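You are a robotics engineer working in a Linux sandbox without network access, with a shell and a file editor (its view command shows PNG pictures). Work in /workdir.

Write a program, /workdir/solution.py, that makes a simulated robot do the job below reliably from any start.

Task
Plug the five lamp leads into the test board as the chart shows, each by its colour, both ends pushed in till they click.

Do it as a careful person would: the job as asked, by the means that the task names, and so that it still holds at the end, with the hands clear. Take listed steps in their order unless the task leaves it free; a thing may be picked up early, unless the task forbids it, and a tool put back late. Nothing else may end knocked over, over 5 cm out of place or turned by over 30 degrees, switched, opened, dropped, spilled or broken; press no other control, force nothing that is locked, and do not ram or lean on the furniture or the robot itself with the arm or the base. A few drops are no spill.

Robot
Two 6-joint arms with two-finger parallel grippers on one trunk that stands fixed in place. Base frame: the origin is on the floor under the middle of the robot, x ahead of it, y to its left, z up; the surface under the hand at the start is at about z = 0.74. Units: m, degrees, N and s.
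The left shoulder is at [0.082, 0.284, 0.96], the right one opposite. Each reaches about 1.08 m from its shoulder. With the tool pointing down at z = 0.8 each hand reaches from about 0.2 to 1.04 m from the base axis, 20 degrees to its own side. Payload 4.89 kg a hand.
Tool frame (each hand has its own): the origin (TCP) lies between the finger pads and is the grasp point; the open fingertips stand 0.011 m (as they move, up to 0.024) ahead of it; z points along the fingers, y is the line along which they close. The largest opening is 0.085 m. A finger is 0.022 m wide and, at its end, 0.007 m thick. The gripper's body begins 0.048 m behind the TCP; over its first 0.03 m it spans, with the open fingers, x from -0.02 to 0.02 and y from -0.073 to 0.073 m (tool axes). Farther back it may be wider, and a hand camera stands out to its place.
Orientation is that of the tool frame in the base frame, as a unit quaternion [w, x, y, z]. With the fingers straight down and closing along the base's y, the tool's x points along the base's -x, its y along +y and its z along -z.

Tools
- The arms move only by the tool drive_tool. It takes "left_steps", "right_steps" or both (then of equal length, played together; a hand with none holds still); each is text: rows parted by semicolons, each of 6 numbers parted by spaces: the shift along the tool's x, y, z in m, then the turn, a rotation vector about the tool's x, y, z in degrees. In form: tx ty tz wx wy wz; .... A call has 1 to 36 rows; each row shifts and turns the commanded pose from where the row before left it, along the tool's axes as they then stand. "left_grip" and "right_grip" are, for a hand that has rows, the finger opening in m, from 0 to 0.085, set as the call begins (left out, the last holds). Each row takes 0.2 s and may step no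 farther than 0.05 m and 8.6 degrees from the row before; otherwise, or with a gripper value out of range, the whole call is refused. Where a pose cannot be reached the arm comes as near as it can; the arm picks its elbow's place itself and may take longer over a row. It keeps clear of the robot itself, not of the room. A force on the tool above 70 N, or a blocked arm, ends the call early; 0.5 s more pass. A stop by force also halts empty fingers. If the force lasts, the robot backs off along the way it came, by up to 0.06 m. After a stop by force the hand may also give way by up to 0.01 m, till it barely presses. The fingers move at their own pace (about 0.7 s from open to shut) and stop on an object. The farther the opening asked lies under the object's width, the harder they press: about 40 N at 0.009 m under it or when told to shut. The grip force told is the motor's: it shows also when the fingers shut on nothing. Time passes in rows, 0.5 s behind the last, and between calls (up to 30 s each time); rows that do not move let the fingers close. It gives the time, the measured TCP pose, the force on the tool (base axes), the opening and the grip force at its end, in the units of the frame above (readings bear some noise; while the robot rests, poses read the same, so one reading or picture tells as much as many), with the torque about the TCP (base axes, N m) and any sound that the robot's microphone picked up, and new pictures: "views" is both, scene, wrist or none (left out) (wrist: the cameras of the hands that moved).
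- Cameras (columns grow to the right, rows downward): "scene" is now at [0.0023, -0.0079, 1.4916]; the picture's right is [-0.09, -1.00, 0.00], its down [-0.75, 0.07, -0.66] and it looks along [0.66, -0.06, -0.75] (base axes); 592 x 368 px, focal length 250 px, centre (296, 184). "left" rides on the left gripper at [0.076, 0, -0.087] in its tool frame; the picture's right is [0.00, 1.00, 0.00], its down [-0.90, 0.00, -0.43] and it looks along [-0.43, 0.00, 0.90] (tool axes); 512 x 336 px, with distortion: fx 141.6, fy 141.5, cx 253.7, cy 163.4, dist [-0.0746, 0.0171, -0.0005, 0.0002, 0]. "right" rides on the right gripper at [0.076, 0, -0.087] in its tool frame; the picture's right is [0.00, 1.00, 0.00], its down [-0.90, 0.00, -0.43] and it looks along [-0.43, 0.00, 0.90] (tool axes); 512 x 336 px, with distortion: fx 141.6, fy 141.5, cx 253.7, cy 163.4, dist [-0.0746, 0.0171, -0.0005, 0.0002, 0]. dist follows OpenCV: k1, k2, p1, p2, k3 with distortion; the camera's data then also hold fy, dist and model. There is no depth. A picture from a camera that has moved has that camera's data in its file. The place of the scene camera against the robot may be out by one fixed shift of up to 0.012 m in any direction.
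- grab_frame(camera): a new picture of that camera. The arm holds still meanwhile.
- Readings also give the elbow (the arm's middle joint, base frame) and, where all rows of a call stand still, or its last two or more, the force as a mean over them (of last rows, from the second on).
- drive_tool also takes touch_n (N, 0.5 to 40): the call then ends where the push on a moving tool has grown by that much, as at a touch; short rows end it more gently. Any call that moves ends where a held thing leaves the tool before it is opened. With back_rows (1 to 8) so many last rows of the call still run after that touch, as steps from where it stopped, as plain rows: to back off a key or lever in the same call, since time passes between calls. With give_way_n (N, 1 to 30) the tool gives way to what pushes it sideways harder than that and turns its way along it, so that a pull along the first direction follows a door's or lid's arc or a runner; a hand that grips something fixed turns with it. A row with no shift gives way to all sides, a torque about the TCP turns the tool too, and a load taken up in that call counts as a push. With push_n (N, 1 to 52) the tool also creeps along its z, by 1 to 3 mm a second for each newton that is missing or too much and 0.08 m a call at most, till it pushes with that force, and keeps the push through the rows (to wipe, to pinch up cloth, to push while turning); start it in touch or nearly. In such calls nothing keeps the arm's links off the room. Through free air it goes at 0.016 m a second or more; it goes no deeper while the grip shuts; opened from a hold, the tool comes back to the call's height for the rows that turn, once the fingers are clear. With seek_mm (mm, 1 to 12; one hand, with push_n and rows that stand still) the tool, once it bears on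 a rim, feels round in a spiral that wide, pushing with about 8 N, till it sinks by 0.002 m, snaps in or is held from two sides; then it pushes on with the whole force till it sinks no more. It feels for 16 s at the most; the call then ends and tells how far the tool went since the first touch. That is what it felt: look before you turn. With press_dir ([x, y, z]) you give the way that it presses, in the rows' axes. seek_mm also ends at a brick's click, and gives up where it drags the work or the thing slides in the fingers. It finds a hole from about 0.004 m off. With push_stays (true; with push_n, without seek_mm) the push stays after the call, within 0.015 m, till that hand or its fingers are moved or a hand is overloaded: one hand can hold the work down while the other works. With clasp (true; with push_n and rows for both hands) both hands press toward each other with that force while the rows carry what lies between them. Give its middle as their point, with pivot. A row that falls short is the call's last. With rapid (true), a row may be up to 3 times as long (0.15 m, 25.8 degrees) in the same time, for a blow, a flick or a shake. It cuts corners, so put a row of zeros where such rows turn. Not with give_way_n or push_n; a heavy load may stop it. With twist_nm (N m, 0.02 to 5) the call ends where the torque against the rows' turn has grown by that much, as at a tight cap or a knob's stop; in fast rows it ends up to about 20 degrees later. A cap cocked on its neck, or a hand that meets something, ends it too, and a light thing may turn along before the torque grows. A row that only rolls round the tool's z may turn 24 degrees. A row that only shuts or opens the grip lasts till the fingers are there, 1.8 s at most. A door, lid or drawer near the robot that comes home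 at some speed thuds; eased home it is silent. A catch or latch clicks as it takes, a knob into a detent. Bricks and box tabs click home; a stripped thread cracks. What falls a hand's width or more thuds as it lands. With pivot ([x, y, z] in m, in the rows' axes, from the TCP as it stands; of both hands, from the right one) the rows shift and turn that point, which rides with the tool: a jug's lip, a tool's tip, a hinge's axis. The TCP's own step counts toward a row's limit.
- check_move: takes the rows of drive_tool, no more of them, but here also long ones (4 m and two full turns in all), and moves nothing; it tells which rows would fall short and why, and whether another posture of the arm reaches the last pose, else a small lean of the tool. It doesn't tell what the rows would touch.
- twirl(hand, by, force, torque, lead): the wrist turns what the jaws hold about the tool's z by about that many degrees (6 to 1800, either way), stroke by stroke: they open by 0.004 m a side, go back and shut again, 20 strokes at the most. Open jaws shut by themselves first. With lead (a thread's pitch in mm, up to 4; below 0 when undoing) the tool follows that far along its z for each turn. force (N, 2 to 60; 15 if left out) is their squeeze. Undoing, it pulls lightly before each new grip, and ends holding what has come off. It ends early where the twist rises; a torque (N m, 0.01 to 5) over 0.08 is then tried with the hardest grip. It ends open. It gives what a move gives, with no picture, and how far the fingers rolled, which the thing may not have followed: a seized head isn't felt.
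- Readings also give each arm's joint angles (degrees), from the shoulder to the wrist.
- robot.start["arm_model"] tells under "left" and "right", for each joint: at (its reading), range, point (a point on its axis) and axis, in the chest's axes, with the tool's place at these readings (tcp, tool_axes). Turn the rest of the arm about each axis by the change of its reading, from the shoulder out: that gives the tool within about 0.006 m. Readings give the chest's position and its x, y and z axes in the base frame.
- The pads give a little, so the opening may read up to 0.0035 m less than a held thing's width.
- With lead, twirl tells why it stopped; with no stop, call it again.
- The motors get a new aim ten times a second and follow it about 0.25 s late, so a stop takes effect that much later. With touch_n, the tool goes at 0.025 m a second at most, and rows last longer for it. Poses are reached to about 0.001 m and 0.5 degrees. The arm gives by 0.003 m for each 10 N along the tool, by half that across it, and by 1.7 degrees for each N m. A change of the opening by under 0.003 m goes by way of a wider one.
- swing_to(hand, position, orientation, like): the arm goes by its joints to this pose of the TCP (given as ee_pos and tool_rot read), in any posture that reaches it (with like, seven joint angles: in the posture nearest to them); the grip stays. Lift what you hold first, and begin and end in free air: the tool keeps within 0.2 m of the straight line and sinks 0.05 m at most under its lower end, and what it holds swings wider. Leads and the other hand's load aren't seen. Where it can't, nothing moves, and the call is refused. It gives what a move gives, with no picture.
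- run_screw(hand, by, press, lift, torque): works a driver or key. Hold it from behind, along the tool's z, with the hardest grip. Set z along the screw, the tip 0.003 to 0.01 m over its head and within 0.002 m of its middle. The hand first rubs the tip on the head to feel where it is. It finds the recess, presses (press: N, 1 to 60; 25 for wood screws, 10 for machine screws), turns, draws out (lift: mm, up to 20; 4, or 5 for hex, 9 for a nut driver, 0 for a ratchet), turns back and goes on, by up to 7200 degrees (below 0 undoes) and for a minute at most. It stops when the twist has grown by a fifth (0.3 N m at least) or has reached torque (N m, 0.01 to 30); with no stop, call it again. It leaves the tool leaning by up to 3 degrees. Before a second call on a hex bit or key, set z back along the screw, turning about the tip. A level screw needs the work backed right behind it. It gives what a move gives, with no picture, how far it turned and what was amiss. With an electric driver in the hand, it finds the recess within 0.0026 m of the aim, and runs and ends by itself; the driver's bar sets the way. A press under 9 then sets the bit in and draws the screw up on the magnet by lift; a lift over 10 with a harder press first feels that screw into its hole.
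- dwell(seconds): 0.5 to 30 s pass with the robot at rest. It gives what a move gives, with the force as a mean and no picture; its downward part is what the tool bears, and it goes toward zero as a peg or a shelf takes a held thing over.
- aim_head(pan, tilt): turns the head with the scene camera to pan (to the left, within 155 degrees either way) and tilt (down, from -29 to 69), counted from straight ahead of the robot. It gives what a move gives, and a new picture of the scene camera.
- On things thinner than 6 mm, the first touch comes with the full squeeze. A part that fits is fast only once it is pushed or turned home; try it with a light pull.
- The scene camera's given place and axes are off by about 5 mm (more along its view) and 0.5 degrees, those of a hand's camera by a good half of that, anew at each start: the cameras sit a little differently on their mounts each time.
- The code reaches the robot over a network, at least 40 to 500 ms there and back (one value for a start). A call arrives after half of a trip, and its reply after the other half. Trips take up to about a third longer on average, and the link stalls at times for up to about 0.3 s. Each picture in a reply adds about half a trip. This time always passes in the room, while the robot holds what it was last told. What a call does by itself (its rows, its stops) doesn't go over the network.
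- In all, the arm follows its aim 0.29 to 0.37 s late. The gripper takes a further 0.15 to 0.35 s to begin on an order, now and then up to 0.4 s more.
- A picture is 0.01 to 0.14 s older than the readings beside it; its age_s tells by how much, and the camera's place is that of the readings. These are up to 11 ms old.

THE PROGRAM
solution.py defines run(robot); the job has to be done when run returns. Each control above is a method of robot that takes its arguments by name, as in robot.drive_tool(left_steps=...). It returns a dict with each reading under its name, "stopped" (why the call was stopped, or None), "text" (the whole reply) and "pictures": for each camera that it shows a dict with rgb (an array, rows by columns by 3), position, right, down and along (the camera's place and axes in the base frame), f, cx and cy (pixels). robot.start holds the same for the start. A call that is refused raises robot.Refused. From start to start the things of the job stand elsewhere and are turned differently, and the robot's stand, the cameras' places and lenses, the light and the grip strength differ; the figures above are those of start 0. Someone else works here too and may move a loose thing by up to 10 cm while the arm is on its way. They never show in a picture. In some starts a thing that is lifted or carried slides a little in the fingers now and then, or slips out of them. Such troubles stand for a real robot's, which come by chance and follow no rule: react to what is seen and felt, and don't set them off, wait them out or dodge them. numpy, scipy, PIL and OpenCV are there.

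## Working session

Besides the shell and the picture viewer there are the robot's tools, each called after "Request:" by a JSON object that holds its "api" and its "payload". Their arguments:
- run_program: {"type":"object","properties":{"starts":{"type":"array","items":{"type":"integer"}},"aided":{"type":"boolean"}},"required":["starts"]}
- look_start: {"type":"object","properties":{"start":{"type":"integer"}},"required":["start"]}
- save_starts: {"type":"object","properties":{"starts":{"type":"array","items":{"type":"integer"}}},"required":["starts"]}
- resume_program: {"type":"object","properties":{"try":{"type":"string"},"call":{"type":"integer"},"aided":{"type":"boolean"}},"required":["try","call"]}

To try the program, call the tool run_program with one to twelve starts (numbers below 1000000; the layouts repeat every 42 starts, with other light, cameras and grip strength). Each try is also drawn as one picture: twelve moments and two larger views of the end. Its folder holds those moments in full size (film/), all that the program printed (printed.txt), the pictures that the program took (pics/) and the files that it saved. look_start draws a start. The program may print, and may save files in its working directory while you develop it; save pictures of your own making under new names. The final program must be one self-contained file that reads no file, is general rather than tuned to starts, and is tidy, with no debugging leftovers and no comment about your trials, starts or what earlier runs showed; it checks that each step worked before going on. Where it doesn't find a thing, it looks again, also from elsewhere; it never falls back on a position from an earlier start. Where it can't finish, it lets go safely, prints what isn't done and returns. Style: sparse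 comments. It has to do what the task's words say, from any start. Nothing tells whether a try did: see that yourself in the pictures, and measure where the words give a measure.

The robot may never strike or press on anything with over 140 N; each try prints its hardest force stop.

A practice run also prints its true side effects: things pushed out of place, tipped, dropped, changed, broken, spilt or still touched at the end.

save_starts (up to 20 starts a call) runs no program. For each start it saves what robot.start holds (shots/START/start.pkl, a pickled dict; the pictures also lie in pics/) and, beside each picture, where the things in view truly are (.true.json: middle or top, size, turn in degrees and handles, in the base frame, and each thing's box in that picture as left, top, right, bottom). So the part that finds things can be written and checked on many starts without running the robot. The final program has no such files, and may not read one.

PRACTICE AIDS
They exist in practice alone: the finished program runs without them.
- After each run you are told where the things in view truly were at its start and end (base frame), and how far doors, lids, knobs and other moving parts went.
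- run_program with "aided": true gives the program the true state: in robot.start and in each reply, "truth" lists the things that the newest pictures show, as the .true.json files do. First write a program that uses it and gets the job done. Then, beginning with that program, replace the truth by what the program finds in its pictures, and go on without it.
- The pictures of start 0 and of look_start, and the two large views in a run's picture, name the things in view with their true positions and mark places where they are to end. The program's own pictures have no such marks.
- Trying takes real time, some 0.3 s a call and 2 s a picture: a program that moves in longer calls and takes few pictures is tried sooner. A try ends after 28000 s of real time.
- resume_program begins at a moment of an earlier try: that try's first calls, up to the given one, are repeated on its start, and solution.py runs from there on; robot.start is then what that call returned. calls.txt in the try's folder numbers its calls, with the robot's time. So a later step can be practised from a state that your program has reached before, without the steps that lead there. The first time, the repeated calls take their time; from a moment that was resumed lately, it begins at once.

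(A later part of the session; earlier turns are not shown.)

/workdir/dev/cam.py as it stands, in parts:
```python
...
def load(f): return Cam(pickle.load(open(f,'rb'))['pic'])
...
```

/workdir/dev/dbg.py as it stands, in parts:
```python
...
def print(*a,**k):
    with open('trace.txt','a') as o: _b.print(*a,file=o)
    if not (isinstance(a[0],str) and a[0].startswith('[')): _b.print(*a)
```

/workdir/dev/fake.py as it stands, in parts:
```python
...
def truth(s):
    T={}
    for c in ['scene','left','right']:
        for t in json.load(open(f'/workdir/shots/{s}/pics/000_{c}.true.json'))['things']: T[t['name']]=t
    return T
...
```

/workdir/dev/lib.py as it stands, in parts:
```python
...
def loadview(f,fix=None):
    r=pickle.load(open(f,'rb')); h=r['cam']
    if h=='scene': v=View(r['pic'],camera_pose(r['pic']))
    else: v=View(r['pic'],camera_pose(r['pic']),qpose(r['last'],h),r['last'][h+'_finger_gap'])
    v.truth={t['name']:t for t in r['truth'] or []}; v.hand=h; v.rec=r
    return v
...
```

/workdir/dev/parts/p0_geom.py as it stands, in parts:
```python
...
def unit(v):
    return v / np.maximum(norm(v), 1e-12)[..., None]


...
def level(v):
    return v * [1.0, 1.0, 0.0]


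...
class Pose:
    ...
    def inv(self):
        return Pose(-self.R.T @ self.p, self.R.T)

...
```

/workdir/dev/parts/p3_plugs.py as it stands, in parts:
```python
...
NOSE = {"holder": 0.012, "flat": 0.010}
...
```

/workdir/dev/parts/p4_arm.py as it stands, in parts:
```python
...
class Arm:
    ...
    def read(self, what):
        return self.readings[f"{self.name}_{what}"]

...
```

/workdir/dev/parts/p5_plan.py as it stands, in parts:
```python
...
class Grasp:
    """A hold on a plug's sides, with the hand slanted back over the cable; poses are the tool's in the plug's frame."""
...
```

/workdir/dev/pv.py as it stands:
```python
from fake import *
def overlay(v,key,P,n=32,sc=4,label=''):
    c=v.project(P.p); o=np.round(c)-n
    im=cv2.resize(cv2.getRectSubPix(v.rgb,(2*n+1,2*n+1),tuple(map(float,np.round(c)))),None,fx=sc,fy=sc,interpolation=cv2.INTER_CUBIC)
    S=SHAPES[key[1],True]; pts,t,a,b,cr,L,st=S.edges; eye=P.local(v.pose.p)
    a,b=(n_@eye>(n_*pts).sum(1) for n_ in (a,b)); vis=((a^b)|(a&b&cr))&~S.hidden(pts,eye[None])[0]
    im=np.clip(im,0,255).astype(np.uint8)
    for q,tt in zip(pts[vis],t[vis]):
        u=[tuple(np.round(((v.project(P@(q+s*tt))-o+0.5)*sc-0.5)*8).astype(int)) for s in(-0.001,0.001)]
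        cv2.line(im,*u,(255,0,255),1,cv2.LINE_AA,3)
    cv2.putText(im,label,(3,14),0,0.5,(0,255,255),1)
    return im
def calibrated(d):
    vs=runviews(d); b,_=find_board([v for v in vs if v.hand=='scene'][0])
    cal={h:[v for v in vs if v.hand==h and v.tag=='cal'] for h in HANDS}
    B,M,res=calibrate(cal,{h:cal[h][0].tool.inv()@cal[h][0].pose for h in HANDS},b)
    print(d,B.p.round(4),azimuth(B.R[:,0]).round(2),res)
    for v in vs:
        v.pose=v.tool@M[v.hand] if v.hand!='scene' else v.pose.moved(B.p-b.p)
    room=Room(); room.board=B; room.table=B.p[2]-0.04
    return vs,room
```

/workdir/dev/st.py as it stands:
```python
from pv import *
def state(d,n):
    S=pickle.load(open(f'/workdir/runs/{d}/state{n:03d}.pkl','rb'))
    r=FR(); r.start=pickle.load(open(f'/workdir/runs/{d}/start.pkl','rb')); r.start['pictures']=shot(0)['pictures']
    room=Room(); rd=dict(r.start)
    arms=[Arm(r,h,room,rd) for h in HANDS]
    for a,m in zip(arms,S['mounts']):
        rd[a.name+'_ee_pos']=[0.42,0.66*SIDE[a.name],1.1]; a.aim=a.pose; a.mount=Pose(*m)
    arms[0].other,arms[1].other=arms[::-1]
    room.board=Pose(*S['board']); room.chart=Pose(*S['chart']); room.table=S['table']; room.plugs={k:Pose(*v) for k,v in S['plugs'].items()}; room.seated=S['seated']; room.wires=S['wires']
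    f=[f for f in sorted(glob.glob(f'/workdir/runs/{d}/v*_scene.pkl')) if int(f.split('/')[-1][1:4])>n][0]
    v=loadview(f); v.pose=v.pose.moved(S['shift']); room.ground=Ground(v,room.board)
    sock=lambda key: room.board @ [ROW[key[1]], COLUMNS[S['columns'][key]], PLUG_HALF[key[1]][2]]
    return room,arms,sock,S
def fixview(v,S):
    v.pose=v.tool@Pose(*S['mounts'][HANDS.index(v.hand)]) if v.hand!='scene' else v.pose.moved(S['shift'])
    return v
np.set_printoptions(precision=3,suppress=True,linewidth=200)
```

View /workdir/dev/m.png

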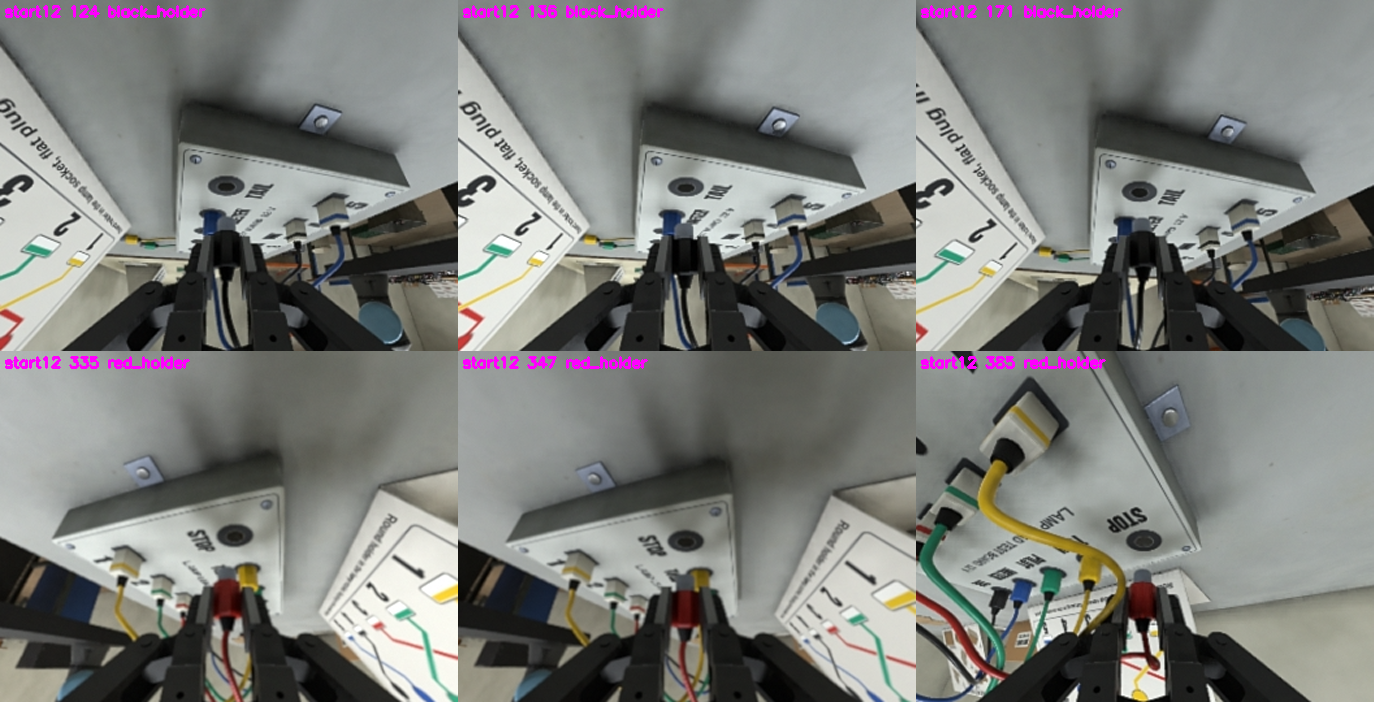

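```bash
cd /workdir/dev; python - <<'E'
import pickle
for n in (124,136):
    r=pickle.load(open(f'/workdir/runs/015_start12/v{n:03d}_right.pkl','rb'))
    for t in r['truth']:
        if 'black' in t['name'] or 'blue holder' in t['name']: print(t)
E
cd ../runs; for d in 015_*; do grep -A2 "in hand.*holder" $d/trace.txt | grep -v '^--' | cut -c1-110 | sed "s/^/${d#015_start} /" ; done | grep -e "in hand" -e push | awk '{$3="";$4="";$5=""; print}' | cut -c1-100 | head -150
```

```text
{'name': 'blue holder plug', 'centre': [0.84, -0.041, 0.787], 'size': [0.019, 0.019, 0.036], 'yaw': -131.0, 'tilt': 3, 'foot_top_z': [0.768, 0.806]}
{'name': 'black lamp lead', 'centre': [0.791, -0.053, 0.88], 'corners': [[0.841, -0.098, 0.862], [0.772, -0.015, 0.871], [0.737, -0.042, 0.822], [0.84, -0.1, 0.852]], 'top_z': 0.921}
{'name': 'black holder plug', 'centre': [0.839, -0.099, 0.827], 'size': [0.019, 0.019, 0.036], 'yaw': -121.0, 'tilt': 2, 'foot_top_z': [0.808, 0.845]}
{'name': 'black banded flat plug', 'centre': [0.736, -0.04, 0.787], 'size': [0.022, 0.015, 0.034], 'yaw': -90.0, 'tilt': 1, 'foot_top_z': [0.77, 0.804]}
{'name': 'blue holder plug', 'centre': [0.84, -0.041, 0.787], 'size': [0.019, 0.019, 0.036], 'yaw': -131.0, 'tilt': 3, 'foot_top_z': [0.768, 0.805]}
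{'name': 'black lamp lead', 'centre': [0.789, -0.048, 0.882], 'corners': [[0.84, -0.095, 0.867], [0.773, -0.011, 0.875], [0.736, -0.041, 0.822], [0.84, -0.098, 0.857]], 'top_z': 0.924}
{'name': 'black holder plug', 'centre': [0.841, -0.1, 0.832], 'size': [0.019, 0.019, 0.036], 'yaw': -122.0, 'tilt': 5, 'foot_top_z': [0.813, 0.851]}
{'name': 'black banded flat plug', 'centre': [0.736, -0.04, 0.787], 'size': [0.022, 0.015, 0.034], 'yaw': -90.0, 'tilt': 1, 'foot_top_z': [0.77, 0.804]}
1 [76    in hand ('blue', 'holder') 0.63 [-0. 0. -0.0007] 1.499
1 [79    push snap [ 0.0003 0.0002 -0.0005] [-0.3, -0.1, 1.9] : it sank and bears again, or is held 
1 [124    in hand ('black', 'holder') 0.573 [-0.0001 -0. 0.0014] 2.187
1 [127    push snap [-0.0002 -0.0006 -0.0004] [-0.7, 1.4, 0.2] : it sank and bears again, or is held
1 [171    in hand ('green', 'holder') 0.632 [-0.0008 -0. 0. ] 3.523
1 [174    push None [0.0003 0.0025 0.0033] [0.5, 0.5, 1.4] it sank and bears again, or is held from
1 [175    push None [ 0.0004 0.0026 -0.0004] [-9.9, 0.9, 33.1] None
1 [183    in hand ('green', 'holder') 0.634 [-0.0006 0. -0.0034] 0.855
1 [186    push snap [0.0004 0.0012 0.0008] [0.2, 0.3, 1.7] it sank and bears again, or is held from
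1 [229    in hand ('yellow', 'holder') 0.601 [-0.0001 -0. -0.0001] 0.278
1 [232    push snap [ 0.0004 0.0016 -0.0005] [-0.7, -0.4, 1.9] it sank and bears again, or is held
1 [305    in hand ('red', 'holder') 0.493 [-0.0001 -0. -0.0004] 5.5
1 [308    push snap [0.0002 0.0015 0.0001] [-0.1, -1.6, 1.9] it sank and bears again, or is held fro
12 [76    in hand ('blue', 'holder') 0.582 [-0.0011 0. 0.0019] 6.377
12 [79    push snap [ 0.0004 0.0006 -0.0008] [0.6, 1.3, 1.4] : it sank and bears again, or is held f
12 [124    in hand ('black', 'holder') 0.677 [ 0.0002 -0. 0.0001] 5.879
12 [127    push None [ 0.0022 -0.0038 0.003 ] [-0.1, 0.0, 1.2] : it sank and bears again, or is held
12 [128    push None [ 0.0024 -0.0043 0.0017] [-9.8, -2.8, 34.7] None
12 [136    in hand ('black', 'holder') 0.611 [-0.0018 0. -0.0052] 5.333
12 [139    push None [-0.0003 -0.0013 0.0035] [0.8, 1.2, 2.4] : it sank and bears again, or is held 
12 [140    push None [-0.0002 -0.0016 0.0032] [-10.0, -2.3, 33.8] None
12 [171    in hand ('black', 'holder') 0.579 [-0.0007 0. 0.001 ] 11.571
12 [174    push None [ 0.0012 -0.0037 0.0031] [0.3, 0.2, 0.3] : it sank and bears again, or is held 
12 [175    push snap [ 0.0015 -0.0036 -0.0006] [-9.2, -1.5, 33.9] None
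12 [220    in hand ('green', 'holder') 0.524 [-0.0001 -0. 0.0021] 2.562
12 [223    push snap [ 0.0006 0.0004 -0.0002] [-0.5, 0.4, 1.1] it sank and bears again, or is held f
12 [287    in hand ('yellow', 'holder') 0.561 [-0.0005 -0. 0.0001] 1.744
12 [290    push snap [0.0007 0.0016 0.0001] [-0.6, 0.0, 2.1] it sank and bears again, or is held fro
12 [335    in hand ('red', 'holder') 0.587 [0.0003 0. 0.002 ] 13.146
12 [338    push None [0.0005 0.0053 0.0023] [0.7, -1.2, 1.8] it sank and bears again, or is held fro
12 [339    push None [0.0009 0.0059 0.0009] [-9.7, 4.5, 34.4] None
12 [347    in hand ('red', 'holder') 0.565 [-0.0022 -0. -0.0047] 10.101
12 [350    push None [0.0006 0.0021 0.0032] [-1.0, 0.3, 1.2] it sank and bears again, or is held fro
12 [351    push None [0.0007 0.0024 0.0029] [-10.0, 1.1, 34.7] None
12 [385    in hand ('red', 'holder') 0.61 [-0.0002 0. 0.0005] 7.766
12 [388    push None [-0.0039 0.0017 0.0015] [0.8, 1.3, 1.4] : it sank and bears again, or is held
12 [389    push snap [-0.0023 0.0012 -0.0024] [-3.3, -4.0, 33.5] None
14 [75    in hand ('blue', 'holder') 0.542 [-0.0037 0. 0.002 ] 12.564
14 [78    push None [ 0.0041 -0.0018 0.0026] [-1.3, -0.8, 1.5] : it sank and bears again, or is held
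14 [79    push None [ 0.0046 -0.0024 0.0018] [-4.5, -1.5, 34.6] None
14 [86    in hand ('blue', 'holder') 0.542 [-0.0031 0. -0.0073] 11.941
14 [111    in hand ('blue', 'holder') 0.575 [-0.0002 0. 0.0009] 2.63
14 [114    push snap [ 0.0006 -0.0007 -0.0005] [-1.2, 0.3, 1.6] : it sank and bears again, or is hel
14 [159    in hand ('black', 'holder') 0.6 [-0.0024 -0. 0.0014] 12.679
14 [162    push None [-0.0007 -0.0025 0.0003] [-0.4, -0.2, 2.8] : it sank and bears again, or is hel
14 [163    push snap [-0.0009 -0.0016 -0.0036] [-6.9, -1.4, 35.1] None
14 [209    in hand ('green', 'holder') 0.54 [ 0. 0. -0.0017] 1.269
14 [212    push snap [ 0.0005 0.0002 -0.0006] [-0.5, -1.3, 0.9] it sank and bears again, or is held
14 [255    in hand ('yellow', 'holder') 0.602 [-0.0016 -0. -0.0008] 2.843
14 [258    push snap [ 0.0011 0.0004 -0.0002] [-0.7, -0.5, 2.1] it sank and bears again, or is held
14 [303    in hand ('red', 'holder') 0.618 [-0.0003 -0. -0.0001] 0.016
14 [306    push snap [ 0.001 -0.0001 -0.0003] [-0.4, 0.1, 1.0] it sank and bears again, or is held
19 [74    in hand ('blue', 'holder') 0.531 [-0.0003 -0. -0.0005] 0.918
19 [77    push snap [ 0. -0.0005 -0.0006] [-0.2, -0.6, 1.9] : it sank and bears again, or is held fr
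19 [134    in hand ('black', 'holder') 0.678 [-0.0006 -0. 0.0007] 6.05
19 [137    push None [ 0.001 -0.0029 0.0039] [-1.1, 0.6, 1.5] : it sank and bears again, or is held 
19 [138    push None [ 0.002 -0.0032 0.0006] [-2.5, -2.0, 32.8] None
19 [146    in hand ('black', 'holder') 0.653 [-0.0007 -0. -0.0069] 5.848
19 [170    in hand ('black', 'holder') 0.673 [-0.0015 0. -0.0001] 10.714
19 [173    push None [-0.0002 -0.0002 0.0019] [-1.4, 4.9, 6.3] None
19 [174    push snap [-0.0003 -0.0005 -0.0005] [-7.3, 3.1, 34.8] None
19 [220    in hand ('green', 'holder') 0.62 [-0.0008 0. -0.0018] 3.015
19 [223    push snap [ 0.0006 0.0008 -0.0006] [-0.8, -0.3, 2.3] it sank and bears again, or is held
19 [266    in hand ('yellow', 'holder') 0.607 [-0.0019 0. 0.0001] 5.013
19 [269    push None [0.0035 0.002 0.0028] [-0.2, 1.0, 2.0] it sank and bears again, or is held from
19 [270    push None [ 0.0039 0.0028 -0.0003] [-1.1, 2.6, 32.2] None
19 [278    in hand ('yellow', 'holder') 0.518 [-0.0016 0. -0.0067] 7.942
19 [302    in hand ('yellow', 'holder') 0.61 [-0.0017 -0. -0.0028] 10.054
19 [305    push None [0.0013 0.0021 0.0035] [0.6, 0.5, 1.1] it sank and bears again, or is held from
19 [306    push None [0.0018 0.0023 0.0014] [-4.0, 3.5, 35.4] None
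19 [314    in hand ('yellow', 'holder') 0.571 [-0.0006 -0. -0.0061] 11.183
19 [352    in hand ('yellow', 'holder') 0.67 [ 0.0008 -0. 0.0007] 2.785
19 [355    push snap [ 0.0007 0.0012 -0.001 ] [-1.0, 0.5, 1.6] it sank and bears again, or is held
19 [400    in hand ('red', 'holder') 0.658 [-0.0007 0. 0.0002] 8.624
19 [403    push None [0.0029 0.0034 0.0019] [-0.7, -0.5, 1.3] it sank and bears again, or is held fr
19 [404    push snap [ 0.0022 0.0024 -0.0025] [-5.4, -1.2, 31.3] None
2 [76    in hand ('blue', 'holder') 0.503 [-0.0002 -0. 0.0009] 3.02
2 [79    push None [ 0.0018 -0.002 0.0033] [-1.4, 0.3, 3.7] : it sank and bears again, or is held fr
2 [80    push snap [ 0.0012 -0.0012 -0.0017] [-9.5, 1.2, 31.8] None
2 [131    in hand ('black', 'holder') 0.604 [-0.0024 0. -0.0003] 6.882
2 [134    push None [ 0.0012 -0.0018 0.0016] [-0.8, 0.6, 2.6] : it sank and bears again, or is held 
2 [135    push snap [ 0.0014 -0.0015 -0.0017] [-8.1, 0.8, 35.6] None
2 [204    in hand ('green', 'holder') 0.598 [-0. -0. -0.0008] 8.1
2 [207    push None [0.0019 0.0028 0.0029] [-0.8, 0.6, 1.9] it sank and bears again, or is held from
2 [208    push snap [ 0.0017 0.0025 -0.0012] [-9.8, 1.2, 34.8] None
2 [258    in hand ('yellow', 'holder') 0.556 [-0.0016 0. 0.0015] 7.93
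2 [261    push None [0.0019 0.0022 0.0029] [-0.8, 0.4, 1.6] it sank and bears again, or is held from
2 [262    push None [ 0.0021 0.0021 -0.0017] [-8.9, 1.1, 33.1] None
2 [270    in hand ('yellow', 'holder') 0.579 [-0.0012 0. -0.0036] 7.796
2 [273    push None [0.0007 0.0008 0.0015] [-0.2, -0.7, 1.7] it sank and bears again, or is held fro
2 [274    push None [0.0008 0.0011 0.0012] [-9.9, 4.0, 35.2] None
2 [315    in hand ('yellow', 'holder') 0.633 [-0.0004 0. 0.0005] 2.722
2 [318    push snap [ 0.0008 0.0012 -0.001 ] [-1.1, -1.0, 2.9] it sank and bears again, or is held
2 [376    in hand ('red', 'holder') 0.534 [ 0.0004 -0.0001 -0.0002] 0.89
2 [379    push snap [-0.0007 0.0007 -0.0028] [-1.2, -0.1, 2.6] : it sank and bears again, or is hel
29 [75    in hand ('blue', 'holder') 0.613 [ 0.0001 -0. 0.0006] 2.701
29 [78    push snap [ 0.0015 -0.0009 -0.0003] [-0.6, -1.2, 0.7] : it sank and bears again, or is hel
29 [129    in hand ('black', 'holder') 0.572 [ 0.0001 0. -0. ] 1.606
29 [132    push snap [ 0.0002 -0.0007 -0.0008] [0.7, -0.8, 2.3] : it sank and bears again, or is hel
29 [175    in hand ('green', 'holder') 0.622 [0.0001 0. 0.0003] 0.569
29 [178    push snap [ 0.0005 -0.0002 -0.001 ] [-0.3, 0.7, 1.2] it sank and bears again, or is held 
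29 [249    in hand ('yellow', 'holder') 0.628 [-0.0003 0. -0.0001] 0.541
29 [252    push snap [ 0.0018 0.0005 -0.0007] [0.4, -0.5, 1.0] it sank and bears again, or is held f
29 [295    in hand ('red', 'holder') 0.594 [-0.0002 0. -0.0001] 0.536
29 [298    push snap [ 0.0006 -0.0002 -0.0012] [-0.9, 0.0, 2.2] : it sank and bears again, or is hel
29 [416    in hand ('blue', 'holder') 0.23 [ 0.001 -0. -0.0065] 4.334
29 [419    push None [ 0.0046 -0.0025 -0.0026] [2.2, 5.0, 7.2] None
29 [420    push None [ 0.0048 -0.0026 -0.0029] [-3.2, 3.3, 34.7] None
29 [428    in hand ('blue', 'holder') 0.298 [-0.0012 0. -0.0002] 7.282
29 [431    push None [-0.0011 -0.0068 -0.0015] [4.3, -0.4, 5.9] None
29 [432    push None [-0.0012 -0.0068 -0.0017] [-1.1, -1.2, 34.9] None
29 [465    in hand ('blue', 'holder') 0.609 [ 0.0001 -0. 0.0002] 0.357
29 [468    push snap [ 0.0002 0.0001 -0.0006] [-0.7, 0.8, 1.5] : it sank and bears again, or is held
39 [107    in hand ('blue', 'holder') 0.605 [-0.0008 0. -0.0009] 1.452
39 [110    push snap [ 0.0013 -0.0002 -0.0006] [-1.0, 0.7, 2.2] : it sank and bears again, or is hel
39 [155    in hand ('black', 'holder') 0.614 [-0.0001 -0. -0.0003] 0.164
39 [158    push snap [ 0.0006 -0.0002 -0.0008] [-1.6, 0.7, 1.6] : it sank and bears again, or is hel
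39 [203    in hand ('green', 'holder') 0.621 [0.0001 0. 0.0007] 1.008
39 [206    push snap [ 0.0006 -0.0002 -0.0011] [-0.8, -0.5, 1.7] it sank and bears again, or is held
39 [249    in hand ('yellow', 'holder') 0.544 [-0.0032 -0. -0.0006] 0.745
39 [252    push snap [ 0.0006 -0.0005 -0.0022] [-0.6, -1.0, 1.8] it sank and bears again, or is held
39 [295    in hand ('red', 'holder') 0.626 [-0.0011 0.0003 -0.0012] 2.114
39 [298    push snap [ 0.0018 -0.0009 -0.0008] [-0.6, 0.2, 1.0] : it sank and bears again, or is hel
40 [83    in hand ('blue', 'holder') 0.67 [-0.0005 0. -0.0006] 0.227
40 [86    push snap [ 0.0011 -0.0005 -0.0002] [0.1, 0.1, 1.9] : it sank and bears again, or is held 
40 [131    in hand ('black', 'holder') 0.715 [0.0009 0. 0.001 ] 0.762
40 [134    push snap [ 0.0004 -0. -0.0006] [-0.5, -0.2, 1.0] : it sank and bears again, or is held f
40 [177    in hand ('green', 'holder') 0.574 [-0.0002 -0. 0.001 ] 12.242
40 [180    push None [0.0025 0.0019 0.0022] [-1.0, 0.3, 0.6] it sank and bears again, or is held fro
40 [181    push None [ 0.0031 0.0022 -0.0018] [-3.8, 3.0, 32.3] None
40 [188    in hand ('green', 'holder') 0.549 [-0.0031 0. -0.004 ] 10.961
40 [192    push None [-0.0003 -0.0001 0.0032] [-0.4, 0.0, 2.1] it sank and bears again, or is held f
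40 [193    push None [0. 0.0002 0.0028] [-7.2, 0.6, 34.2] None
40 [224    in hand ('green', 'holder') 0.583 [-0.0011 -0. -0. ] 3.832
40 [227    push None [0. 0.0026 0.0021] [0.4, -0.4, 1.3] it sank and bears again, or is held from
40 [228    push snap [ 0.0003 0.002 -0.0022] [-7.4, 0.2, 32.5] None
40 [274    in hand ('yellow', 'holder') 0.605 [-0.0017 0. -0.0014] 11.855
40 [277    push None [0.0023 0.0013 0.0035] [-1.3, -0.9, 1.9] it sank and bears again, or is held fr
40 [278    push None [0.0031 0.0019 0.0003] [-3.7, 2.4, 33.0] None
40 [286    in hand ('yellow', 'holder') 0.557 [-0.0022 0. -0.0057] 8.592
40 [289    push None [0.0012 0.0013 0.0032] [1.0, -0.1, 2.4] it sank and bears again, or is held fro
40 [290    push None [0.0014 0.0014 0.003 ] [-5.0, 3.2, 35.7] None
40 [323    in hand ('yellow', 'holder') 0.615 [-0.0023 -0. -0.0021] 8.498
40 [326    push None [0.0016 0.0024 0.0029] [-1.6, 0.1, 2.5] it sank and bears again, or is held fro
40 [327    push None [ 0.0023 0.0029 -0.0002] [-3.2, 1.5, 32.8] None
40 [335    in hand ('yellow', 'holder') 0.555 [-0.0015 -0. -0.0075] 2.647
40 [359    in hand ('yellow', 'holder') 0.693 [-0.0001 -0. -0.001 ] 1.632
40 [362    push snap [-0.0002 0.0009 -0.001 ] [0.4, -0.3, 1.4] it sank and bears again, or is held
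40 [407    in hand ('red', 'holder') 0.622 [-0.0011 -0. 0.001 ] 4.645
40 [410    push snap [ 0.0006 0.0025 -0.0015] [-1.4, -1.0, 1.7] it sank and bears again, or is held
```

```bash
cd /workdir/dev; cat > t24.py <<'E'
from st import *
import re
def inhand(dirs):
    out=[]
    for d in dirs:
        d=d.split('/')[-1]
        L=open(f'/workdir/runs/{d}/trace.txt').read().split('\n'); plan=None
        S=pickle.load(open(sorted(glob.glob(f'/workdir/runs/{d}/state*.pkl'))[0],'rb'))
        for i,l in enumerate(L):
            m=re.search(r'PLAN (\w+) (\w+) .* (left|right) roll (\S+) slant (\d+) cam (\S+) c(\d+)',l)
            if m: plan=m.groups(); k=0
            m=re.match(r'\[(\d+) .*in hand .*\] (\S+)$',l)
            if m:
                n=int(m.group(1)); v=fixview(loadview(glob.glob(f'/workdir/runs/{d}/v{n:03d}_*.pkl')[0]),S)
                key=plan[:2]; t=v.truth.get(key[0]+NAME[key[1]]); k+=1
                c=int(plan[6])-(7 if plan[5]=='-1' else 0)-(4 if key[1]=='flat' and int(plan[3])%180 else 0)
                out.append(dict(d=d,n=n,v=v,key=key,t=t,roll=int(plan[3]),slant=int(plan[4]),cam=int(plan[5]),c=c,k=k,est=float(m.group(2)),next=L[i+1],S=S))
    return out
if __name__=='__main__':
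    R=inhand(sorted(glob.glob('/workdir/runs/015_*')))
    pickle.dump([{k:x for k,x in r.items() if k!='v'} for r in R],open('inhand.pk','wb'))
    for kind in ('holder','flat'):
      for r in R:
        if r['key'][1]!=kind or r['k']>1 or not r['t']: continue
        g=Grasp(kind,r['roll'],r['slant'],r['cam'],0,0,0.008); E=r['v'].tool@g.held.inv()
        e=r['v'].tool.R.T@(np.array(r['t']['centre'])-E@[0,0,NOSE[kind]/2])
        lean=unit(level(-r['v'].tool.R[:,2])); dd=np.array(r['t']['centre'])-E@[0,0,NOSE[kind]/2]
        m=re.search(r'push (\S+) \[(.*?)\]',r['next']); off=np.array(m.group(2).split(),float) if m else np.zeros(3)
        print(r['d'][9:],r['n'],r['key'][0],r['slant'],r['cam'],r['c'],'est %.1f true %s'%(r['est'],r['t'].get('tilt')),'d_lean %.1f dz %.1f'%(dd@lean*1e3,dd[2]*1e3),m and m.group(1),'off %.1f'%(off@lean*1e3))
E
python t24.py
```

```text
1 76 blue 45 1 0 est 1.5 true 0 d_lean 1.4 dz 0.9 snap off -0.1
1 124 black 35 1 0 est 2.2 true 2 d_lean 1.2 dz -0.5 snap off 0.5
1 171 green 45 1 0 est 3.5 true 6 d_lean -0.3 dz 1.2 None off 2.5
1 229 yellow 40 1 0 est 0.3 true 3 d_lean -1.5 dz 0.5 snap off 1.6
1 305 red 35 1 0 est 5.5 true 1 d_lean -0.1 dz 1.0 snap off 1.5
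12 76 blue 35 1 0 est 6.4 true 2 d_lean 1.9 dz -0.4 snap off -0.5
12 124 black 40 1 0 est 5.9 true 2 d_lean 0.4 dz 1.3 None off 4.2
12 171 black 35 1 0 est 11.6 true 3 d_lean -0.4 dz -0.8 None off 3.9
12 220 green 35 1 0 est 2.6 true 1 d_lean 0.7 dz -1.4 snap off 0.5
12 287 yellow 35 1 0 est 1.7 true 1 d_lean -1.2 dz 0.3 snap off 1.7
12 335 red 35 1 0 est 13.1 true 1 d_lean -0.3 dz -1.0 None off 5.2
12 385 red 35 1 0 est 7.8 true 1 d_lean -0.3 dz -0.4 None off 4.2
14 75 blue 35 1 0 est 12.6 true 1 d_lean -0.8 dz -0.6 None off 4.2
14 111 blue 40 1 0 est 2.6 true 1 d_lean 0.8 dz -0.1 snap off 0.9
14 159 black 35 1 0 est 12.7 true 5 d_lean 1.5 dz -0.2 None off 1.3
14 209 green 35 1 0 est 1.3 true 1 d_lean -0.5 dz 1.3 snap off 0.5
14 255 yellow 40 1 0 est 2.8 true 5 d_lean -1.7 dz 0.9 snap off 1.1
14 303 red 35 1 0 est 0.0 true 2 d_lean 0.0 dz 0.0 snap off 0.6
19 74 blue 35 1 0 est 0.9 true 3 d_lean -0.7 dz 0.3 snap off 0.4
19 134 black 40 1 0 est 6.0 true 4 d_lean 0.3 dz 0.7 None off 2.8
19 170 black 35 1 0 est 10.7 true 6 d_lean -0.1 dz 0.4 None off -0.0
19 220 green 45 1 0 est 3.0 true 3 d_lean -0.7 dz 2.1 snap off 1.0
19 266 yellow 40 1 0 est 5.0 true 3 d_lean -0.1 dz 0.6 None off 3.9
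19 302 yellow 35 1 0 est 10.1 true 0 d_lean 0.1 dz 4.4 None off 2.4
19 352 yellow 45 1 0 est 2.8 true 2 d_lean 0.4 dz -1.1 snap off 1.4
19 400 red 40 1 0 est 8.6 true 0 d_lean -0.4 dz 0.5 None off 4.5
2 76 blue 40 1 0 est 3.0 true 10 d_lean -0.7 dz -0.7 None off 2.6
2 131 black 35 1 0 est 6.9 true 1 d_lean -1.1 dz 1.3 None off 2.2
2 204 green 40 1 0 est 8.1 true 1 d_lean -0.2 dz 1.1 None off 3.4
2 258 yellow 40 1 0 est 7.9 true 4 d_lean -1.4 dz -1.0 None off 2.9
2 315 yellow 45 1 0 est 2.7 true 2 d_lean -1.2 dz -0.5 snap off 1.4
2 376 red 35 -1 0 est 0.9 true 2 d_lean -0.3 dz 3.3 snap off 1.0
29 75 blue 35 1 0 est 2.7 true 1 d_lean 0.6 dz -0.2 snap off 1.7
29 129 black 35 1 0 est 1.6 true 1 d_lean 1.0 dz 0.3 snap off 0.7
29 175 green 35 1 0 est 0.6 true 1 d_lean 0.6 dz 0.1 snap off 0.3
29 249 yellow 35 1 0 est 0.5 true 1 d_lean -0.4 dz -0.5 snap off 1.8
29 295 red 40 1 0 est 0.5 true 1 d_lean 1.1 dz 1.2 snap off 0.6
29 416 blue 40 1 0 est 4.3 true 84 d_lean -4.1 dz 7.9 None off 5.1
29 465 blue 30 1 0 est 0.4 true 0 d_lean 1.0 dz 0.0 snap off 0.2
39 107 blue 35 1 0 est 1.5 true 1 d_lean -0.5 dz 1.4 snap off 1.1
39 155 black 35 1 0 est 0.2 true 1 d_lean 1.1 dz 0.5 snap off 0.6
39 203 green 45 1 0 est 1.0 true 1 d_lean 1.1 dz -0.5 snap off 0.4
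39 249 yellow 35 1 0 est 0.7 true 4 d_lean -1.7 dz 1.2 snap off 0.3
39 295 red 40 1 0 est 2.1 true 2 d_lean -1.4 dz 1.2 snap off 2.0
40 83 blue 40 1 0 est 0.2 true 2 d_lean -1.3 dz 0.4 snap off 1.2
40 131 black 50 1 0 est 0.8 true 1 d_lean 0.8 dz -1.5 snap off 0.3
40 177 green 35 1 0 est 12.2 true 4 d_lean 1.1 dz 0.8 None off 3.1
40 224 green 40 1 0 est 3.8 true 1 d_lean -0.6 dz 0.6 None off 1.8
40 274 yellow 35 1 0 est 11.9 true 2 d_lean 0.8 dz 2.6 None off 2.5
40 323 yellow 40 1 0 est 8.5 true 6 d_lean 0.4 dz 3.9 None off 2.8
40 359 yellow 45 1 0 est 1.6 true 3 d_lean -0.4 dz 0.7 snap off 0.5
40 407 red 40 1 0 est 4.6 true 3 d_lean -1.5 dz -0.4 snap off 2.5
41 75 blue 35 1 0 est 13.7 true 11 d_lean -1.8 dz -2.9 snap off 2.5
41 143 black 40 1 0 est 0.9 true 3 d_lean -1.2 dz -1.4 snap off 1.6
41 189 green 35 1 0 est 1.4 true 1 d_lean -0.7 dz -2.0 snap off 1.4
41 241 yellow 45 1 0 est 4.1 true 3 d_lean -1.6 dz 1.0 snap off 2.2
41 287 red 35 -1 0 est 0.8 true 1 d_lean -1.2 dz 2.3 snap off 1.2
5 84 blue 35 1 0 est 0.3 true 4 d_lean -0.3 dz 1.3 snap off 1.1
5 210 black 45 1 10 est 2.9 true 3 d_lean -3.2 dz 0.1 snap off 1.2
5 344 yellow 40 1 0 est 6.4 true 1 d_lean -0.1 dz 1.5 snap off 0.6
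5 390 red 35 -1 0 est 0.2 true 4 d_lean 0.1 dz -0.2 snap off 0.9
6 74 blue 35 1 0 est 0.7 true 4 d_lean -2.2 dz -0.3 snap off 2.1
6 122 black 35 1 0 est 0.1 true 1 d_lean 2.9 dz 0.5 snap off -1.6
6 168 green 35 1 0 est 4.7 true 1 d_lean -0.9 dz 0.6 snap off 2.4
6 214 yellow 35 1 0 est 0.7 true 6 d_lean 0.5 dz 2.0 None off 1.9
6 278 red 35 1 0 est 2.5 true 1 d_lean 0.6 dz -0.2 snap off 1.5
9 75 blue 40 1 0 est 0.8 true 1 d_lean 0.8 dz 0.1 snap off 0.8
9 123 black 35 1 0 est 1.3 true 1 d_lean 0.5 dz 0.4 snap off 1.1
9 185 green 40 1 0 est 2.3 true 1 d_lean 0.1 dz 0.3 snap off 1.0
9 231 yellow 40 1 0 est 5.5 true 1 d_lean 1.1 dz 1.7 snap off 2.4
9 277 red 35 -1 0 est 1.7 true 1 d_lean 1.2 dz 0.7 snap off 1.2
1 54 blue 45 1 0 est 8.2 true 5 d_lean -0.4 dz -6.5 snap off 0.4
1 102 black 35 1 0 est 1.8 true 0 d_lean 1.7 dz 1.7 snap off -0.6
1 149 green 40 1 0 est 0.6 true 1 d_lean -0.5 dz 1.8 snap off 1.3
1 207 yellow 55 1 0 est 9.6 true 0 d_lean 1.3 dz 0.1 snap off -3.4
1 283 red 35 1 0 est 1.5 true 3 d_lean 0.1 dz -0.1 snap off 0.6
12 54 blue 55 1 10 est 2.7 true 2 d_lean -3.8 dz 2.1 snap off -0.9
12 102 black 45 1 4 est 1.2 true 4 d_lean -0.1 dz -0.9 snap off 0.2
12 198 green 35 1 0 est 0.4 true 7 d_lean 1.1 dz -0.7 snap off -1.8
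12 265 yellow 35 1 0 est 0.4 true 4 d_lean 0.4 dz 0.1 snap off 0.3
12 313 red 35 1 0 est 2.3 true 1 d_lean 0.9 dz 0.8 snap off -0.8
14 53 blue 50 1 0 est 0.1 true 9 d_lean -0.5 dz 0.4 snap off 0.7
14 137 black 35 1 0 est 0.3 true 1 d_lean -0.3 dz 1.2 snap off 0.8
14 187 green 35 1 0 est 4.2 true 1 d_lean -0.1 dz 0.2 snap off -0.0
14 233 yellow 45 1 0 est 2.6 true 0 d_lean -0.3 dz 1.3 snap off 0.9
14 281 red 50 1 14 est 0.0 true 1 d_lean -5.8 dz 0.1 snap off 8.5
19 52 blue 55 1 0 est 1.0 true 11 d_lean 0.7 dz -0.2 snap off -0.9
19 112 black 30 1 0 est 1.5 true 6 d_lean 0.7 dz 1.0 snap off 0.5
19 198 green 35 1 0 est 0.5 true 1 d_lean 0.7 dz 0.4 snap off -0.1
19 244 yellow 45 1 0 est 6.3 true 1 d_lean 0.6 dz 0.6 snap off -2.2
19 378 red 35 1 0 est 0.4 true 4 d_lean 0.8 dz 0.6 snap off 0.7
2 52 blue 55 1 0 est 4.2 true 0 d_lean 0.8 dz -0.4 snap off -0.5
2 109 black 35 1 0 est 4.0 true 2 d_lean -0.1 dz 0.2 snap off 0.3
2 182 green 45 1 0 est 2.8 true 0 d_lean 1.7 dz 1.8 snap off -0.5
2 236 yellow 40 1 0 est 0.6 true 4 d_lean -0.3 dz 2.0 snap off 1.3
2 354 red 30 1 0 est 4.1 true 3 d_lean -1.2 dz 1.5 snap off -1.0
29 53 blue 35 1 0 est 2.2 true 2 d_lean -0.5 dz 0.7 snap off 1.0
29 99 black 35 1 0 est 1.1 true 1 d_lean 0.3 dz 1.3 snap off 0.3
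29 153 green 35 1 0 est 1.6 true 1 d_lean 0.8 dz 1.5 snap off -1.0
29 227 yellow 35 1 0 est 4.2 true 1 d_lean 0.5 dz -0.1 snap off -0.1
29 273 red 35 1 0 est 2.0 true 1 d_lean 0.9 dz 0.9 snap off 0.2
29 527 blue 35 1 0 est 4.1 true 3 d_lean -1.8 dz 0.6 snap off 1.6
39 75 blue 35 1 0 est 1.6 true 1 d_lean 1.1 dz 1.6 snap off -0.7
39 133 black 35 1 0 est 4.6 true 1 d_lean -0.7 dz -0.1 snap off 0.3
39 181 green 35 1 0 est 4.7 true 1 d_lean 0.1 dz 0.4 snap off -0.7
39 227 yellow 55 1 4 est 0.7 true 1 d_lean 0.3 dz 1.6 snap off 0.8
39 273 red 35 1 0 est 0.0 true 2 d_lean 1.3 dz 0.6 snap off 0.2
40 53 blue 35 1 0 est 3.0 true 1 d_lean 0.3 dz 0.8 snap off 0.3
40 109 black 45 1 14 est 4.1 true 3 d_lean -4.4 dz -1.2 snap off 1.9
40 155 green 35 1 0 est 7.2 true 1 d_lean 0.5 dz 0.0 snap off -1.1
40 252 yellow 35 1 0 est 3.1 true 1 d_lean -0.5 dz 0.0 snap off 0.9
40 385 red 35 1 0 est 3.3 true 1 d_lean 0.2 dz 1.5 snap off 0.9
41 53 blue 50 1 0 est 5.5 true 2 d_lean 0.9 dz 0.1 snap off -0.1
41 113 black 55 1 0 est 2.3 true 0 d_lean -0.4 dz 0.5 snap off 1.1
41 167 green 35 1 0 est 2.3 true 3 d_lean -0.6 dz -0.1 snap off 0.9
41 219 yellow 55 1 4 est 4.8 true 2 d_lean -0.9 dz 0.2 snap off 0.7
41 265 red 35 1 0 est 7.0 true 1 d_lean 0.7 dz -0.2 snap off -0.9
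5 54 blue 45 1 4 est 0.9 true 3 d_lean 0.2 dz 0.7 snap off 1.3
5 120 black 35 1 0 est 4.1 true 1 d_lean 0.2 dz 1.1 snap off 0.1
5 250 green 50 1 0 est 6.3 true 2 d_lean 0.8 dz -1.4 snap off -1.5
5 322 yellow 45 1 0 est 0.6 true 1 d_lean 0.4 dz -0.1 snap off 0.9
5 368 red 35 1 0 est 1.5 true 2 d_lean 0.9 dz 0.6 snap off -0.3
6 52 blue 35 1 0 est 4.0 true 1 d_lean 0.3 dz 2.3 snap off -0.2
6 100 black 35 1 4 est 3.5 true 0 d_lean 0.7 dz 1.2 snap off -0.9
6 146 green 35 1 0 est 0.9 true 5 d_lean -0.2 dz 0.2 snap off 0.2
6 192 yellow 55 1 0 est 4.3 true 5 d_lean 1.3 dz 0.4 snap off -2.1
6 244 red 50 1 14 est 3.1 true 3 d_lean -4.0 dz 1.0 snap off 1.4
9 53 blue 35 1 0 est 3.7 true 2 d_lean 0.6 dz -0.0 snap off -0.4
9 101 black 55 1 0 est 2.4 true 1 d_lean -0.3 dz -0.1 snap off 1.3
9 161 green 30 1 0 est 1.5 true 8 d_lean 0.8 dz 1.0 snap off 0.4
9 209 yellow 35 1 0 est 3.8 true 0 d_lean 0.5 dz -0.1 snap off -0.3
9 255 red 35 1 0 est 3.6 true 3 d_lean 1.1 dz -1.2 snap off -1.3
```

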